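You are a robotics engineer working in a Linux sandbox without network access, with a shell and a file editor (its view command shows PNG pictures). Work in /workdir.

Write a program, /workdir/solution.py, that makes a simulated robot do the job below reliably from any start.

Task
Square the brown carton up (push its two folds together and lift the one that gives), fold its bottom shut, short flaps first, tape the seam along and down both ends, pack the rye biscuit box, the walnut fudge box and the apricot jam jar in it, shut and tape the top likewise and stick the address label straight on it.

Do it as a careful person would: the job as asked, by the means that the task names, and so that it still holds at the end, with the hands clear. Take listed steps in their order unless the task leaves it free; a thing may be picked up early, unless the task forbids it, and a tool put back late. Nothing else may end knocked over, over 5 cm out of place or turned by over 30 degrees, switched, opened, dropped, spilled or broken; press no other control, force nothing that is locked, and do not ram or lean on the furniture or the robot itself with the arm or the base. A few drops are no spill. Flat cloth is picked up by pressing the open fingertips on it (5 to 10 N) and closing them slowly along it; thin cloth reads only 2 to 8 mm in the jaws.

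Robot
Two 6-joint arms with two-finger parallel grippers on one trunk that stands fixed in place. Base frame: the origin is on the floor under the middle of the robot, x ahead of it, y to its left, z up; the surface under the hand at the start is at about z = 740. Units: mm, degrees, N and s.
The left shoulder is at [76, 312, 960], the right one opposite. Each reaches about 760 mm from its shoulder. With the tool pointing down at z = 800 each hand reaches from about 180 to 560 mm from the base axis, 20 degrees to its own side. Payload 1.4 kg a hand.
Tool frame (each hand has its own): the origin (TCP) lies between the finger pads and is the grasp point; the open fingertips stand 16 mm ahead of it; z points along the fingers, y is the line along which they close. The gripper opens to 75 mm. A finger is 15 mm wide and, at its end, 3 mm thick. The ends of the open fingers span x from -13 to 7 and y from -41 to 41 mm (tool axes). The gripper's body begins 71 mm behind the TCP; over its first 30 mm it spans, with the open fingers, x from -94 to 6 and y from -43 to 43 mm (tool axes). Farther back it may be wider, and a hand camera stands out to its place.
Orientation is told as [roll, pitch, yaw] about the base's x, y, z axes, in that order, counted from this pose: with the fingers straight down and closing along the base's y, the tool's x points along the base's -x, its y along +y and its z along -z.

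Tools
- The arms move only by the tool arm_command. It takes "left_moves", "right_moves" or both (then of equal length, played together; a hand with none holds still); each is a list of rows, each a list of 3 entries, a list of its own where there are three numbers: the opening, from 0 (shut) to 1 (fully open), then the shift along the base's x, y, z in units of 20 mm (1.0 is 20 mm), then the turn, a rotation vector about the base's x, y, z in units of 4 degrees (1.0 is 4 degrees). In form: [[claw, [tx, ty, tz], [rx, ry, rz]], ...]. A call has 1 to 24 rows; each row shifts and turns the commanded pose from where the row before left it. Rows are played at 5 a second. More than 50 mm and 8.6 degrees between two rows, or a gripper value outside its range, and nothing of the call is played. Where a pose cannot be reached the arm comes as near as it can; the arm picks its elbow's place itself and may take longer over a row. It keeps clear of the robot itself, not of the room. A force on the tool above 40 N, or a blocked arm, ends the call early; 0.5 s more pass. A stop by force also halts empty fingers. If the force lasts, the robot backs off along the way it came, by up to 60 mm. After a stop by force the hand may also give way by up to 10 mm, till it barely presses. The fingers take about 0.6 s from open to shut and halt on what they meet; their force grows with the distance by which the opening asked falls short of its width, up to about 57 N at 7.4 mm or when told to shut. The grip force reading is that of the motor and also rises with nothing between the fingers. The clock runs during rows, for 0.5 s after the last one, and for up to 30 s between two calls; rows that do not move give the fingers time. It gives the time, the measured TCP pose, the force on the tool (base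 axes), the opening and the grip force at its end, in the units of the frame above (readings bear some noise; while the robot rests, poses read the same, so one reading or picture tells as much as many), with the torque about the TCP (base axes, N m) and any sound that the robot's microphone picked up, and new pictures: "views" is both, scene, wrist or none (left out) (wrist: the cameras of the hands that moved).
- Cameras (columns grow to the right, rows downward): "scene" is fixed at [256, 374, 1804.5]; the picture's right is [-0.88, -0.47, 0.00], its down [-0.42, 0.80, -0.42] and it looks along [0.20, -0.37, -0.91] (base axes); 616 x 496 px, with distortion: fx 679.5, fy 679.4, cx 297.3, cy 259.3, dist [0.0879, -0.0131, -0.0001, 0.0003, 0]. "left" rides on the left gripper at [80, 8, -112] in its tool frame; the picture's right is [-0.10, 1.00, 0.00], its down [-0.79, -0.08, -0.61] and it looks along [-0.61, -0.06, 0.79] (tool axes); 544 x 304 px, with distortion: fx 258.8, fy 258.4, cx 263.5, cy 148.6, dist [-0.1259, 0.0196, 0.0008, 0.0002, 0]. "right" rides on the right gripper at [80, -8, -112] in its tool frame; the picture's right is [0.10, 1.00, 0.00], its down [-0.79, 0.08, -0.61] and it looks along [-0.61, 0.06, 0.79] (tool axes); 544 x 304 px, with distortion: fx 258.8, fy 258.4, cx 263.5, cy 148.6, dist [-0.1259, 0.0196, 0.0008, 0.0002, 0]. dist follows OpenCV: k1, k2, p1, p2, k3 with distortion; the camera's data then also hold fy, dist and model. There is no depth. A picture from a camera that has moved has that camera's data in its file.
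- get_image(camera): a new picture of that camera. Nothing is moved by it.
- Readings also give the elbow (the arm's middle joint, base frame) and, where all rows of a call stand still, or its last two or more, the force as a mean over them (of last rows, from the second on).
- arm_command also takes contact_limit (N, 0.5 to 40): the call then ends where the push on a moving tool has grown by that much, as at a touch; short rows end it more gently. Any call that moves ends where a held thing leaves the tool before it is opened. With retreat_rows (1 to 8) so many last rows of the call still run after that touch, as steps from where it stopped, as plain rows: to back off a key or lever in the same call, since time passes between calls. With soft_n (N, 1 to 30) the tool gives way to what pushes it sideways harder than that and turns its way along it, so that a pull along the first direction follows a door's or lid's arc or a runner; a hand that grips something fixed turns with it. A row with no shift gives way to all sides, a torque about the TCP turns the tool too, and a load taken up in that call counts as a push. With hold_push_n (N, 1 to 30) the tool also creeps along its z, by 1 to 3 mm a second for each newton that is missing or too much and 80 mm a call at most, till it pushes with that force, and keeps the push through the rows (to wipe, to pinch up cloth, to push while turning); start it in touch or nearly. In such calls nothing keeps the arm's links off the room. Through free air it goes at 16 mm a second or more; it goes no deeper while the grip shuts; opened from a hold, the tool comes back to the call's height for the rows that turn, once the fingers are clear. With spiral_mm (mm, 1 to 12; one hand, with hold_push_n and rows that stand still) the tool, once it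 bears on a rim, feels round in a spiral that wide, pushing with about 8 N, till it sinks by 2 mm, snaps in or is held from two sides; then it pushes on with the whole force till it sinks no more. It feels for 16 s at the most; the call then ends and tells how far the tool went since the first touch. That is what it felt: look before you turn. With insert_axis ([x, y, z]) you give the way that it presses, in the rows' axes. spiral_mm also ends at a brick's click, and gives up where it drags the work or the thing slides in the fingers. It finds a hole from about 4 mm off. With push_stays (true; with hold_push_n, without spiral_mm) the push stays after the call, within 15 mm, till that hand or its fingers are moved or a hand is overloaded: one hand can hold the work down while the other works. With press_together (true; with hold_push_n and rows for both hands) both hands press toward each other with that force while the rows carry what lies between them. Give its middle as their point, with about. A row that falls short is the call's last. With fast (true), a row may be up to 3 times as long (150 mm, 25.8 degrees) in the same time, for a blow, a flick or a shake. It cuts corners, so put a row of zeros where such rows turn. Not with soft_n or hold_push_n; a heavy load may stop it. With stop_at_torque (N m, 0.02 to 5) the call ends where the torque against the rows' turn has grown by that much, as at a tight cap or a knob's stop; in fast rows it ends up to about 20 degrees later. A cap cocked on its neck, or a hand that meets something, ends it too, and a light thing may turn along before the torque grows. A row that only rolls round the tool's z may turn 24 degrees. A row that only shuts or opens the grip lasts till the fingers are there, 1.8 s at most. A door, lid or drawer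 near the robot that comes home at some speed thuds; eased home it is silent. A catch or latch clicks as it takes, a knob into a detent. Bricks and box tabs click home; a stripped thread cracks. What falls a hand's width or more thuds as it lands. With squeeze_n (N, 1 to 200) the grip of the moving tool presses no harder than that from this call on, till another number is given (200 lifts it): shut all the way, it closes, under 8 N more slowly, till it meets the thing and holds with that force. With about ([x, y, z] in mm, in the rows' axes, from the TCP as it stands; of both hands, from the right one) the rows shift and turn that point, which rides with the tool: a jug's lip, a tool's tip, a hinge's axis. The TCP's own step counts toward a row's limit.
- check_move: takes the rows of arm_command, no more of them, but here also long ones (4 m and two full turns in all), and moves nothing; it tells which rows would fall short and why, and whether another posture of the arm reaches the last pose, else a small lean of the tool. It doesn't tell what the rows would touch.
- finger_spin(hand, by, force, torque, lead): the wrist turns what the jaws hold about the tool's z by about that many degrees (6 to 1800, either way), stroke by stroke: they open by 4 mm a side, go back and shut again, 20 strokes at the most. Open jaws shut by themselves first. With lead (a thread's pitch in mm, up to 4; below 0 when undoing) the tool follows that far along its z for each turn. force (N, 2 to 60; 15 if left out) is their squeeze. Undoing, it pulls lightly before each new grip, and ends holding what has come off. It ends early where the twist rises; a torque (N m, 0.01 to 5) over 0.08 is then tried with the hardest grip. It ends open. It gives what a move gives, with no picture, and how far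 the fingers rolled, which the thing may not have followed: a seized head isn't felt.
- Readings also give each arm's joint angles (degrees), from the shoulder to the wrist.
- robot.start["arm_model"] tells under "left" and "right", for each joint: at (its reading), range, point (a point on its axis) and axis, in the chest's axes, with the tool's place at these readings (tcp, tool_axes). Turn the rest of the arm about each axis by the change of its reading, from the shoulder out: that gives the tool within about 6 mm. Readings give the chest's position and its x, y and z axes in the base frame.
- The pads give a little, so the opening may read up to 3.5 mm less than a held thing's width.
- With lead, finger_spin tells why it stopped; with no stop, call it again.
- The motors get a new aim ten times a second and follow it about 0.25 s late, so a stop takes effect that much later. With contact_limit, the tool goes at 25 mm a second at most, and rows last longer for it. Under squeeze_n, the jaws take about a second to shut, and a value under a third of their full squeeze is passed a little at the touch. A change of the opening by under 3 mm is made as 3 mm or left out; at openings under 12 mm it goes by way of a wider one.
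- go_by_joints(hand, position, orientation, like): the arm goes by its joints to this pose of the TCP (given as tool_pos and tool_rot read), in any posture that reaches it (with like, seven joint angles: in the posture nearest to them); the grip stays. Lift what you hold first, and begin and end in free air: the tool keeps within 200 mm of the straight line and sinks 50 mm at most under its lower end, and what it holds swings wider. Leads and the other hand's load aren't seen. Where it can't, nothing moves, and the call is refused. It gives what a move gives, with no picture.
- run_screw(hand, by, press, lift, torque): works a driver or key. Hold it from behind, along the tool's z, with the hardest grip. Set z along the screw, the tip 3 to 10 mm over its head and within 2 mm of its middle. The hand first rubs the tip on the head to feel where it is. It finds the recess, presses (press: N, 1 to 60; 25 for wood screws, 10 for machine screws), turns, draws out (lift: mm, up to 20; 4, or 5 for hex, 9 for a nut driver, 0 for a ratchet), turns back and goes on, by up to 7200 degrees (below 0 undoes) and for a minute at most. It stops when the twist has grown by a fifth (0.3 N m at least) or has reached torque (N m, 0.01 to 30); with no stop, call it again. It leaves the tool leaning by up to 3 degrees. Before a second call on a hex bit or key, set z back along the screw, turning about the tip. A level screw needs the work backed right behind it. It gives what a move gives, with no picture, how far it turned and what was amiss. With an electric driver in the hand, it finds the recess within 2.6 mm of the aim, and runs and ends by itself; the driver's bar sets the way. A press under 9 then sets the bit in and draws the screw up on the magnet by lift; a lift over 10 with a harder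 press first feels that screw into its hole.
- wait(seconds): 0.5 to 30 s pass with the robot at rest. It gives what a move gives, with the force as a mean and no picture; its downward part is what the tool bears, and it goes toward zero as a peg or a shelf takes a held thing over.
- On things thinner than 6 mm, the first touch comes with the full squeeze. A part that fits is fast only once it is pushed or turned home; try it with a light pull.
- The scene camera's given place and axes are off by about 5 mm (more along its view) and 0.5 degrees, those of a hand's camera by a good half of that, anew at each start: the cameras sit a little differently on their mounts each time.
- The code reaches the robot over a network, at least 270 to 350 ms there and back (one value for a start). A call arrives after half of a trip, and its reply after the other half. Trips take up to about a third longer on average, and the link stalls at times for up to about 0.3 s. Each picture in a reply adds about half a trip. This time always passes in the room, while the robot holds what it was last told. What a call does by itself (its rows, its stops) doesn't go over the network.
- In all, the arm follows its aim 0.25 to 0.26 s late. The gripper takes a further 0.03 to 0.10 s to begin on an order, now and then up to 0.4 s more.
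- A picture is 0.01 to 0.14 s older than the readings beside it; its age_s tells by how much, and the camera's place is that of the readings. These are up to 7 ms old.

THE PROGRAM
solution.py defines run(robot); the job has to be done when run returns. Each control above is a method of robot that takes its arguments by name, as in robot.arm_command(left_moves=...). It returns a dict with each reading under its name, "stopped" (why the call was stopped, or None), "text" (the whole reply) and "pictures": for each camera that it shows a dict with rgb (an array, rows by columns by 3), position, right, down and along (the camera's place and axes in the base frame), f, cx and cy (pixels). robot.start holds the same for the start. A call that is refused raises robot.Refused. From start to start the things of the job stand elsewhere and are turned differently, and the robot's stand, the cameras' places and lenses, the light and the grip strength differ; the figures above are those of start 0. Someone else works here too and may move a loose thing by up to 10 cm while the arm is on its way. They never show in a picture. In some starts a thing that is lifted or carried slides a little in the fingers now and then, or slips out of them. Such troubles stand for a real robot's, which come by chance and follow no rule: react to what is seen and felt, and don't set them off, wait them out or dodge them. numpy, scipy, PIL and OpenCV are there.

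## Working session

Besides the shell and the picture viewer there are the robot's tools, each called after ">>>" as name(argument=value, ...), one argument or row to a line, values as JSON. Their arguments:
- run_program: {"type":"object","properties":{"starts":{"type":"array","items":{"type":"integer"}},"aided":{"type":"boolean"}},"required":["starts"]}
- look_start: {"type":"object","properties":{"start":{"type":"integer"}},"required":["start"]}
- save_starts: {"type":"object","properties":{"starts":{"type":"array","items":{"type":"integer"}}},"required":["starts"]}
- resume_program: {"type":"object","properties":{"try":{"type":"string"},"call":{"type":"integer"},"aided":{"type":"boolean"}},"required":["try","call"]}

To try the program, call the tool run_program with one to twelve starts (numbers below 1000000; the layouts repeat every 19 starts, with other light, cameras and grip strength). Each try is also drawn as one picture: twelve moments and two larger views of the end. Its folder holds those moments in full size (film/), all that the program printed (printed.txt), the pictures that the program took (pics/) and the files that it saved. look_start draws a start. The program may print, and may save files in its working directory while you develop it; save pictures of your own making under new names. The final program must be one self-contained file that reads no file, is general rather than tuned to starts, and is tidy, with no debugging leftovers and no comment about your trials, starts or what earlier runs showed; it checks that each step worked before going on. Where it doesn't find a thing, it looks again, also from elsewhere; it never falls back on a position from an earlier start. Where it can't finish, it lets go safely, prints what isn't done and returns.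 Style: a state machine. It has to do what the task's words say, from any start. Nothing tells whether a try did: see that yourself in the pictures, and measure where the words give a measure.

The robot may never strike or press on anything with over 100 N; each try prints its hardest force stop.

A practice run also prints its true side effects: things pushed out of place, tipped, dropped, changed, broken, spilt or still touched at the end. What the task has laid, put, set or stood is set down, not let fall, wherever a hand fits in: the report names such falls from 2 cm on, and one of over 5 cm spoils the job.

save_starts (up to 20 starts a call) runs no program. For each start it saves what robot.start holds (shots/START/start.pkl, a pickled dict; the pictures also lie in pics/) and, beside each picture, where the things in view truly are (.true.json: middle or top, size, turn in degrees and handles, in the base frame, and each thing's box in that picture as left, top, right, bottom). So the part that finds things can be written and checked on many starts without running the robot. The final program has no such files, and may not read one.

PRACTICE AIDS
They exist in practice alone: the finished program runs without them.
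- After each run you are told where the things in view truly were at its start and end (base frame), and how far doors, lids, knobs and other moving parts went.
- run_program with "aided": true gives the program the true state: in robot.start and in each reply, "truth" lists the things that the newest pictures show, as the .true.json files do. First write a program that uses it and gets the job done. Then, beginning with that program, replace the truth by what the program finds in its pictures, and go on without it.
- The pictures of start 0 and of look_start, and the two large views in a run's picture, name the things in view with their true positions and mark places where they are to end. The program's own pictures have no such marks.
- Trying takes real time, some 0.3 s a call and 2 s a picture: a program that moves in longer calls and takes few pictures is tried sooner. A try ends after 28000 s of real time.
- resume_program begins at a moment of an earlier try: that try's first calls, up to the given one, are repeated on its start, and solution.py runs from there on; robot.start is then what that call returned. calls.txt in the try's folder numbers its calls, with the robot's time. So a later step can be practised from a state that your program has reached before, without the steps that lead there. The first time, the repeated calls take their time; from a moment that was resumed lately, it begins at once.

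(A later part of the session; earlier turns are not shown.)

```bash
cd /workdir; ls; ls src dev runs | head -120; wc -l src/*.py; cat solution.py | head -30
```

```text
dev
pics
runs
shots
solution.py
src
st
start0
v
dev:
__pycache__
cal1.py
cal2.py
cal3.py
cam.py
camerr.py
col.py
colr.py
dr.sh
dry.py
e.py
ed.py
fake.py
film.py
fitk.py
flap.py
fold.py
gs.py
gun.py
harness.py
kin.py
lay.pkl
lay.py
layouts.py
lib.py
mklay.py
p.py
pinch.py
plan.py
probe.py
see.py
sheet.py
sq.py
srch.py
t.py
t1.py
tab.py
tab2.py
turn.py
x1.py
x2.py
x3.py
x4.py
x_fold.py
y1.py
y10.py
y11.py
y12.py
y13.py
y14.py
y2.py
y3.py
y4.py
y5.py
y6.py
y7.py
y8.py
y9.py
z.py

runs:
002_start7
003_start7
004_start7
005_start7
006_start7
007_start7
008_start7
009_start7
010_start7
011_start7
012_start7
013_start7
014_start7
015_start7
016_start7
017_start7
018_start7
019_start7
020_start7
021_start7
022_start7
023_start7
024_start7
025_start7
026_start7
027_start7
028_start7
029_start7
030_start7
031_start7
032_start7
033_start7
034_start7
035_start7
036_start7
037_start7
038_start7
039_start7
040_start7
041_start7
042_start7
043_start7
044_start7
045_start7
046_start7
047_start7
048_start7
049_start7
050_start7
051_start7
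052_start7
053_start7
054_start7
055_start7
056_start7
057_start7
058_start7
059_start7
   459 src/a_arms.py
   507 src/b_eyes.py
   248 src/c_poses.py
   781 src/d_job.py
  1995 total
import sys; sys.path.insert(0,'/workdir/dev')
from harness import *
def run(robot):
    D=Dev(robot,('106_start0',69)); P=D.P; j=D.j; A=j.arms; W=j.world; r=D.r
    def tell(t):
        r.get_image(camera='scene'); print(t,{k:r.T[k]['now'] for k in ('left wall','right wall','back wall') if k in r.fresh},r.T['brown carton']['centre'])
    j.overbend(); tell('first')
    s=P.Sleeve(*W['lying carton'][:3],0,((0,30),(0,30)))
    for dwell in (10,20,30):
        A.move(right=s.astride(80,0,-35,20),step=15,learn=.8); A.move(right=s.astride(80,0,8,8),step=8)
        A.move(right=[s.astride(a,0,8) for a in np.linspace(80,135,12)],step=8); A.wait(dwell)
        A.move(right=[s.astride(a,0,p) for a,p in ((135, 0), (125, -3), (115, -6), (105, -10), (95, -18), (85, -35), (85, -60))],step=9); tell(f'after {dwell}')
    j.state='stand_up'; D.run(until=('spread','turn_gun'),most=2)
```

```bash
cd /workdir; cat src/a_arms.py
```

```text
"""Square a carton up, shut and tape it, pack it and label it, with two arms.

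Lengths are in mm, angles in degrees, forces in N. The parts, in order: geometry,
the arms, the cameras, what is known of the room, and the job as a state machine.
"""
from collections import Counter, namedtuple
from itertools import product

import cv2
import numpy as np
from scipy.ndimage import gaussian_filter1d
from scipy.sparse.csgraph import dijkstra
from scipy.spatial.transform import Rotation


class Trouble(Exception):
    """A step did not work."""


class Blocked(Trouble):
    """An arm met something."""


# ---------------------------------------------------------------- geometry

X, Y, Z = np.eye(3)
DOWN = np.diag([-1., 1., -1.])
TABLE = 740.

# aim: where the tool is to be once the joints have given way, if that is not p.
Pose = namedtuple('Pose', 'p R grip aim', defaults=(None, None, None))
Block = namedtuple('Block', 'mid axes half stuff')


def vec(*values):
    return np.array(values, float)


def norm(v):
    return np.linalg.norm(v, axis=-1)


def unit(v):
    return np.asarray(v, float) / norm(v)


def at_most(v, length):
    return v * min(1, length / max(norm(v), 1e-9))


def sin(angle):
    return np.sin(np.radians(angle))


def cos(angle):
    return np.cos(np.radians(angle))


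def atan2(y, x):
    return np.degrees(np.arctan2(y, x))


def wrap(angle, period=360):
    return (angle + period / 2) % period - period / 2


def ramp(x, zero, one):
    return np.clip((x - zero) / (one - zero), 0, 1)


def turn(rotvec):
    return cv2.Rodrigues(np.radians(rotvec).astype(float))[0]


def turn_of(R):
    return np.degrees(Rotation.from_matrix(R).as_rotvec())


def rot(axis, angle):
    return turn(unit(axis) * angle)


def heading(azimuth, dip=0):
    return vec(cos(azimuth) * cos(dip), sin(azimuth) * cos(dip), -sin(dip))


def frame(z, y=None, x=None):
    """Axes with the given z, and y or x as near to the given one as can be."""
    z = unit(z)
    if y is None:
        y = np.cross(z, x)
    y = unit(y - z * (y @ z))
    return np.column_stack([np.cross(y, z), y, z])


def block(mid, size, stuff='other', axes=np.eye(3)):
    return Block(np.asarray(mid, float), axes, np.asarray(size, float) / 2, stuff)


def drum(mid, radius, height, stuff):
    return [block(mid, (1.966 * radius, .526 * radius, height), stuff, rot(Z, t)) for t in range(0, 180, 30)]


def sheet(corner, u, v, thickness=3.5):
    normal = unit(np.cross(u, v))
    axes = np.column_stack([unit(u), unit(v), normal])
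    return block(corner + (u + v) / 2, (norm(u), norm(v), thickness), 'card', axes)


def moved(blocks, p, R):
    return [Block(p + R @ b.mid, R @ b.axes, b.half, b.stuff) for b in blocks]


def stacked(blocks):
    return [np.array([b[i] for b in blocks]) for i in range(3)]


def scatter(blocks):
    """Points all over the blocks' middle planes."""
    grid = np.array(list(product(np.linspace(-1, 1, 7), np.linspace(-1, 1, 5), [0])))
    return np.vstack([b.mid + (grid * b.half) @ b.axes.T for b in blocks])


def distances(points, blocks):
    """From each point to the nearest block; below zero inside it."""
    mid, axes, half = stacked(blocks)
    local = points @ axes.transpose(1, 0, 2).reshape(3, -1) - np.einsum('bi,bij->bj', mid, axes).ravel()
    out = np.abs(local.reshape(points.shape[:-1] + (-1, 3))) - half
    return (norm(np.maximum(out, 0)) + np.minimum(out.max(-1), 0)).min(-1)


# ---------------------------------------------------------------- the arms

HANDS = ('left', 'right')
SIDE = {'left': 1, 'right': -1}
OTHER = {'left': 'right', 'right': 'left'}
LIMITS = np.array([[-148, 173], [-88, 118], [2, 175], [-88, 88], [2, 178], [-118, 118]], float)
STIFFNESS = vec(300, 280, 300, 15, 14, 11)  # N m per radian
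UPPER_ARM, FOREARM, ELBOW_BEND = 264., np.hypot(245, 60), atan2(60, 245)
OPENING = 75.
FINGER_BALLS = 16
PLATFORM = block((-80, 0, 435), (450, 860, 870))
# The robot keeps its arms this far from its platform and mast.
BODY = [block((-63, 0, 440), (484, 860, 880)), block((-60, 0, 1300), (150, 150, 900))]


def solve(hand, p, R):
    """Joint angles for a pose, and by how many degrees they stay inside their limits."""
    side = SIDE[hand]
    wrist = p - 166.3 * R[:, 2] - 44 * R[:, 0] - (60, 300 * side, 960)
    swivel = atan2(wrist[1], wrist[0])
    local = rot(Z, -swivel) @ R
    yaw = atan2(local[1, 2], np.hypot(local[0, 2], local[2, 2]))
    pitch = atan2(-local[2, 2], local[0, 2])
    rest = (rot(Y, pitch) @ rot(Z, yaw)).T @ local
    out, up = norm(wrist[:2]) - 20 - 74 * cos(pitch), wrist[2] + 74 * sin(pitch)
    span = max(np.hypot(out, up), 20)
    shoulder, elbow = np.degrees(np.arccos(np.clip([
        (UPPER_ARM ** 2 + span ** 2 - FOREARM ** 2) / (2 * UPPER_ARM * span),
        (UPPER_ARM ** 2 + FOREARM ** 2 - span ** 2) / (2 * UPPER_ARM * FOREARM)], -1, 1)))
    lift = 90 - atan2(up, out) - shoulder
    fore = lift + 90 - elbow + ELBOW_BEND
    roll = atan2(rest[2, 1], rest[1, 1])
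    q = vec(-side * swivel, lift, 90 + fore - lift, pitch - fore, 90 + side * yaw, -side * roll)
    slack = min((q - LIMITS[:, 0]).min(), (LIMITS[:, 1] - q).min(), .6 * (UPPER_ARM + FOREARM - span))
    return q, slack


def slack(hand, pose):
    return solve(hand, pose.p, pose.R)[1]


def chain(hand, q):
    """For rows of joint angles: the TCP, the tool's axes, and a point and the axis of each joint."""
    side = SIDE[hand]
    q = np.atleast_2d(q) - (0, 0, 90, 0, 90, 0)
    links = (((0, 0, 0), -side * Z), ((20, 0, 0), Y), ((0, 0, 264), Y),
             ((245, 0, 60), Y), ((74, 0, 0), side * Z), ((0, 0, 0), -side * X))
    at, R, points, axes = vec(60, 300 * side, 960), np.tile(np.eye(3), (len(q), 1, 1)), [], []
    for angles, (step, axis) in zip(q.T, links):
        at = at + R @ vec(*step)
        points.append(at)
        axes.append(R @ axis)
        R = R @ Rotation.from_rotvec(np.radians(angles)[:, None] * axis).as_matrix()
    R = R @ rot(Y, 90)
    return at + R @ vec(44, 0, 166.3), R, np.stack(points, 1), np.stack(axes, 1)


def pose_of(hand, q):
    p, R = chain(hand, q)[:2]
    return Pose(p[0], R[0])


def offset_pose(hand, pose, offsets):
    return pose_of(hand, solve(hand, pose.p, pose.R)[0] + offsets)


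def within_limits(hand, pose):
    """The pose, tilted about its TCP as far as the wrist's limits call for."""
    for _ in range(4):
        q = solve(hand, pose.p, pose.R)[0]
        allowed = np.clip(q, LIMITS[:, 0] + 1.5, LIMITS[:, 1] - 1.5)
        if np.abs(allowed - q)[3:].max() > .3:
            pose = pose._replace(R=pose_of(hand, allowed).R)
    return pose


def pushing(hand, pose, *loads):
    """What to command so that the soft joints leave the tool at pose while it exerts loads (force, point)."""
    q = solve(hand, pose.p, pose.R)[0]
    points, axes = (part[0] for part in chain(hand, q)[2:])
    torque = sum((np.cross(at - points, force) * axes).sum(1) for force, at in loads) / 1000
    return pose_of(hand, q + np.degrees(torque / STIFFNESS))._replace(grip=pose.grip, aim=pose.p)


def tip_corner(R, along, grip=0):
    """The corner of the fingertips that leads along that direction, in tool axes."""
    local = R.T @ along
    return vec(7 if local[0] > 0 else -13, (3 + grip * OPENING / 2) * np.sign(local[1]), 16)


def balls(hand, q, grip, load=()):
    """Middles and radii of balls that cover the arm, for rows of joint angles."""
    half = grip * OPENING / 2
    finger = ((-3, 2, 9, 9), (-6, 4, -6, 13), (-28, 4, -10, 11), (-8, 7, -28, 15), (-48, 6, -30, 14),
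              (-10, 9, -54, 17), (-42, 9, -54, 17), (-76, 9, -54, 17))
    tool = [(x, s * (half + y), z, r) for x, y, z, r in finger for s in (1, -1)]
    tool += [(x, y, -80, 19) for x in (-78, -44, -10) for y in (-29, 0, 29)]
    tool += [(-80, 0, -106, 20), (-44, 0, -115, 35), (-44, 0, -150, 35)]
    tool += [(x, 8 * SIDE[hand], -112, r) for x, r in ((10, 11), (32, 11), (54, 11), (80, 21))]
    tool = np.array(tool + list(load), float)
    p, R, points, _ = chain(hand, q)
    middles, radii = [p[:, None] + tool[:, :3] @ R.transpose(0, 2, 1)], list(tool[:, 3])
    for a, b, count, radius in ((4, 3, 3, 37), (3, 2, 7, 36), (2, 1, 7, 38)):
        along = np.linspace(0, 1, count)[:, None]
        middles.append(points[:, a, None] + (points[:, b, None] - points[:, a, None]) * along)
        radii += [radius] * count
    return np.concatenate(middles, 1), np.array(radii)


def gaps(balls_a, balls_b):
    """For each row and each of the first balls, how far it is from the nearest of the second."""
    (a, radii_a), (b, radii_b) = balls_a, balls_b
    squares = (a ** 2).sum(-1)[..., None] + (b ** 2).sum(-1)[:, None] - 2 * a @ b.transpose(0, 2, 1)
    return (np.sqrt(np.maximum(squares, 0)) - radii_b).min(-1) - radii_a


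def room(steps, blocks, load=(), enough=25):
    """The least that the arms have to spare over steps of poses, to their limits, the blocks and each other.

    The load is the right hand's.
    """
    least, covers = enough, {}
    for hand in HANDS:
        rows = [i for i, step in enumerate(steps) if hand in step]
        if rows:
            q, spare = zip(*(solve(hand, *steps[i][hand][:2]) for i in rows))
            grip = max(steps[i][hand].grip or 0 for i in rows)
            middles, radii = balls(hand, np.array(q), grip, load if hand == 'right' else ())
            covers[hand] = (np.array(rows), middles, radii)
            least = min(least, 2 * min(spare), (distances(middles, blocks + BODY) - radii).min(),
                        (middles[..., 2] - radii)[:, FINGER_BALLS:].min() - TABLE)
    if len(covers) == 2:
        _, *both = np.intersect1d(covers['left'][0], covers['right'][0], return_indices=True)
        if len(both[0]):
            pair = [(middles[rows, FINGER_BALLS:], radii[FINGER_BALLS:])
                    for rows, (_, middles, radii) in zip(both, covers.values())]
            least = min(least, gaps(*pair).min())
    return least


def arm_blocks(hand, pose, pad):
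    """The arm as the cameras see it; the fingers and their base come first."""
    blocks = []
    for s in (1, -1):
        for z, back in ((8, -20), (-8, -38), (-24, -58), (-40, -80), (-60, -95)):
            thick = 3 + (24 - z) * .27
            mid = ((back + 7) / 2, s * (pose.grip * OPENING + thick) / 2, z)
            blocks.append(block(mid, vec(7 - back, thick, 18) + pad))
    blocks += [block((-44, 0, -82), vec(104, 96, 30) + pad), block((-44, 0, -150), vec(66, 66, 120) + pad),
               block((35, 8 * SIDE[hand], -112), vec(120, 24, 26) + pad)]
    blocks = moved(blocks, pose.p, pose.R)
    points = chain(hand, solve(hand, pose.p, pose.R)[0])[2][0]
    for a, b in zip(points[1:4], points[2:5]):
        axes = frame(b - a, y=np.cross(b - a, Z) + 1e-6)
        blocks.append(block((a + b) / 2, vec(80, 90, norm(b - a) + 50) + pad, axes=axes))
    return blocks


class Arms:
    """Both arms, in true poses: the joints' offsets are taken out of readings and commands."""

    def __init__(self, robot):
        self.robot = robot
        self.reply = robot.start
        self.offsets = {hand: np.zeros(6) for hand in HANDS}
        self.trim = {hand: np.zeros(3) for hand in HANDS}
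        self.load = {hand: () for hand in HANDS}
        self.sent = {hand: self.reading(hand) for hand in HANDS}
        self.heard = ''
        self.random = np.random.default_rng(0)

    def gap(self, hand):
        return self.reply[hand + '_finger_gap']

    def force(self, hand):
        return vec(*self.reply[hand + '_ft_force'])

    def reading(self, hand):
        R = Rotation.from_euler('xyz', self.reply[hand + '_tool_rot'], degrees=True).as_matrix() @ DOWN
        return Pose(vec(*self.reply[hand + '_tool_pos']), R, float(np.clip(self.gap(hand) / OPENING, 0, 1)))

    def pose(self, hand):
        reading = self.reading(hand)
        return offset_pose(hand, reading, self.offsets[hand])._replace(grip=reading.grip)

    def goal(self, hand):
        return offset_pose(hand, self.sent[hand], self.offsets[hand])._replace(grip=self.sent[hand].grip)

    def wait(self, seconds):
        self.reply = self.robot.wait(seconds=seconds)

    def play(self, tracks, **options):
        """Plays one pose a row for each hand; tells whether a touch that was asked for ended it."""
        count = max(map(len, tracks.values()))
        for first in range(0, count, 24):
            moves, sent = {}, dict(self.sent)
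            for hand, track in tracks.items():
                rows = moves[hand + '_moves'] = []
                for i in range(first, min(first + 24, count)):
                    pose = track[min(i, len(track) - 1)]
                    new = within_limits(hand, offset_pose(hand, pose, -self.offsets[hand]))._replace(grip=float(pose.grip))
                    shift, swing = at_most(new.p - sent[hand].p, 49), at_most(turn_of(new.R @ sent[hand].R.T), 8.5)
                    rows.append([new.grip, (shift / 20).tolist(), (swing / 4).tolist()])
                    sent[hand] = Pose(sent[hand].p + shift, turn(swing) @ sent[hand].R, new.grip)
            self.reply = self.robot.arm_command(**moves, **options)
            self.sent = sent
            text, stopped = self.reply['text'], self.reply['stopped']
            self.heard += ' '.join(line for line in text.split('\n') if 'heard' in line)
            for hand in tracks:
                if stopped or 'hand out of reach' in text:
                    self.sent[hand] = self.reading(hand)._replace(grip=sent[hand].grip)
            if stopped and 'contact_limit' in options:
                return True
            if stopped:
                raise Blocked(str(stopped))
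        return False

    def move(self, step=30, swing=7, rest=0, learn=0, **given):
        """Goes straight through the poses given for each hand, both in step.

        learn is the share of the last pose's miss that is added to the moves that follow.
        """
        ways = {hand: given.pop(hand) for hand in HANDS if hand in given}
        ways = {hand: way if isinstance(way, list) else [way] for hand, way in ways.items()}
        now = {hand: self.goal(hand) for hand in ways}
        tracks = {hand: [] for hand in ways}
        for k in range(max(map(len, ways.values()))):
            to = {}
            for hand, way in ways.items():
                p, R, grip, _ = way[min(k, len(way) - 1)]
                to[hand] = Pose(now[hand].p if p is None else p + self.trim[hand],
                                now[hand].R if R is None else R, now[hand].grip if grip is None else grip)
            turns = {hand: turn_of(to[hand].R @ now[hand].R.T) for hand in ways}
            need = max(max(norm(to[hand].p - now[hand].p) / step, norm(turns[hand]) / swing) for hand in ways)
            count = max(int(np.ceil(need - .01)), 1)
            for hand in ways:
                for part in np.arange(1, count + 1) / count:
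                    p = now[hand].p + (to[hand].p - now[hand].p) * part
                    tracks[hand].append(Pose(p, turn(turns[hand] * part) @ now[hand].R, to[hand].grip))
            now = to
        touched = self.play({hand: track + track[-1:] * rest for hand, track in tracks.items()}, **given)
        if learn and not touched:
            for hand, way in ways.items():
                self.correct(hand, way[-1], learn)
        return touched

    def together(self, steps, **options):
        return self.move(**{hand: [step[hand] for step in steps] for hand in steps[0]}, **options)

    def correct(self, hand, pose, share):
        if pose.p is not None:
            miss = (pose.p if pose.aim is None else pose.aim) - self.pose(hand).p
            self.trim[hand] = at_most(self.trim[hand] + share * miss, 16)

    def shift(self, hand, by, grip=None, **options):
        return self.move(**{hand: Pose(self.goal(hand).p - self.trim[hand] + by, None, grip)}, **options)

    def jaws(self, hand, grip, **options):
        self.move(**{hand: Pose(None, None, grip)}, rest=2, **options)

    def clearance(self, hand, q, grip, blocks):
        """For rows of joint angles, how far each of the arm's balls is from the blocks and the other arm."""
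        middles, radii = mine = balls(hand, q, grip, self.load[hand])
        other = self.pose(OTHER[hand])
        theirs = balls(OTHER[hand], solve(OTHER[hand], other.p, other.R)[0], other.grip, self.load[OTHER[hand]])
        things = np.minimum(distances(middles, blocks + BODY), middles[..., 2] - TABLE) - radii
        return np.minimum(things, gaps(mine, theirs))

    def route(self, hand, start, end, blocks):
        """Joint angles to pass through on a way that keeps clear of everything."""
        grip = max(start.grip, end.grip)
        ends = np.array([solve(hand, pose.p, pose.R)[0] for pose in (start, end)])
        at_ends = self.clearance(hand, ends, grip, blocks)
        weights = vec(6, 6, 5, 4, 3.5, 2)

        def free(q, margin):
            away = norm((q[:, None] - ends) * weights)[..., None]
            need = np.minimum((at_ends - 3 + .12 * away).min(1), margin)
            return (self.clearance(hand, q, grip, blocks) >= need).all(1)

        def between(a, b):
            return np.linspace(a, b, int(norm((b - a) * weights) / 14) + 2)

        nodes = list(ends)
        for pose in (start, end):
            for by in (Z * 45, Z * 110, -pose.R[:, 2] * 45, -pose.R[:, 2] * 100):
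                nodes.append(np.clip(solve(hand, pose.p + by, pose.R)[0], LIMITS[:, 0] + 3, LIMITS[:, 1] - 3))
        for margin, spread in ((22, 8), (20, 16), (14, 28), (8, 20), (2, 35)):
            line = ends[0] + (ends[1] - ends[0]) * self.random.uniform(-.1, 1.1, (90, 1))
            drawn = line + self.random.normal(size=(90, 6)) * spread + vec(0, -.6, 0, 0, 0, 0) * spread
            drawn = np.vstack([nodes[2:], np.clip(drawn, LIMITS[:, 0] + 3, LIMITS[:, 1] - 3)])
            graph = np.vstack([ends, drawn[free(drawn, margin)]])
            cost, tried = norm((graph[:, None] - graph) * weights) + 15, set()
            for _ in range(120):
                length, before = dijkstra(cost, indices=1, return_predecessors=True)
                if not np.isfinite(length[0]):
                    break
                way = [0]
                while way[-1] != 1:
                    way.append(before[way[-1]])
                for a, b in zip(way, way[1:]):
                    if (a, b) not in tried and not free(between(graph[a], graph[b]), margin).all():
                        cost[a, b] = cost[b, a] = 0
                        break
                    tried.add((a, b))
                else:
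                    return graph[way]
        raise Trouble(f'the {hand} arm finds no free way')

    def travel(self, hand, pose, blocks, step=35):
        """Goes to a pose through free air, round the blocks, and notes by how much it missed."""
        start = self.goal(hand)
        pose = within_limits(hand, pose)._replace(grip=start.grip if pose.grip is None else pose.grip)
        if slack(hand, pose) < 0:
            raise Trouble(f'the {hand} arm cannot reach its place')
        way = self.route(hand, start, pose, blocks)
        p, R = chain(hand, np.vstack([np.linspace(a, b, 100) for a, b in zip(way, way[1:])]))[:2]
        moves, swings = norm(np.diff(p, axis=0)), norm(turn_of(R[1:] @ R[:-1].transpose(0, 2, 1)))
        gone = np.cumsum(np.maximum(moves, 3 * swings))
        pace = np.minimum(1, .4 + np.minimum(gone, gone[-1] - gone) / 120)
        rows = np.cumsum(np.maximum(moves / step, swings / 7.5) / pace)
        picks = np.searchsorted(rows, np.linspace(0, rows[-1], int(rows[-1]) + 2)[1:-1])
        track = [Pose(p[i], R[i], pose.grip) for i in (*picks, -1)]
        self.trim[hand] = np.zeros(3)
        self.play({hand: track})
        self.correct(hand, pose, .9)
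```

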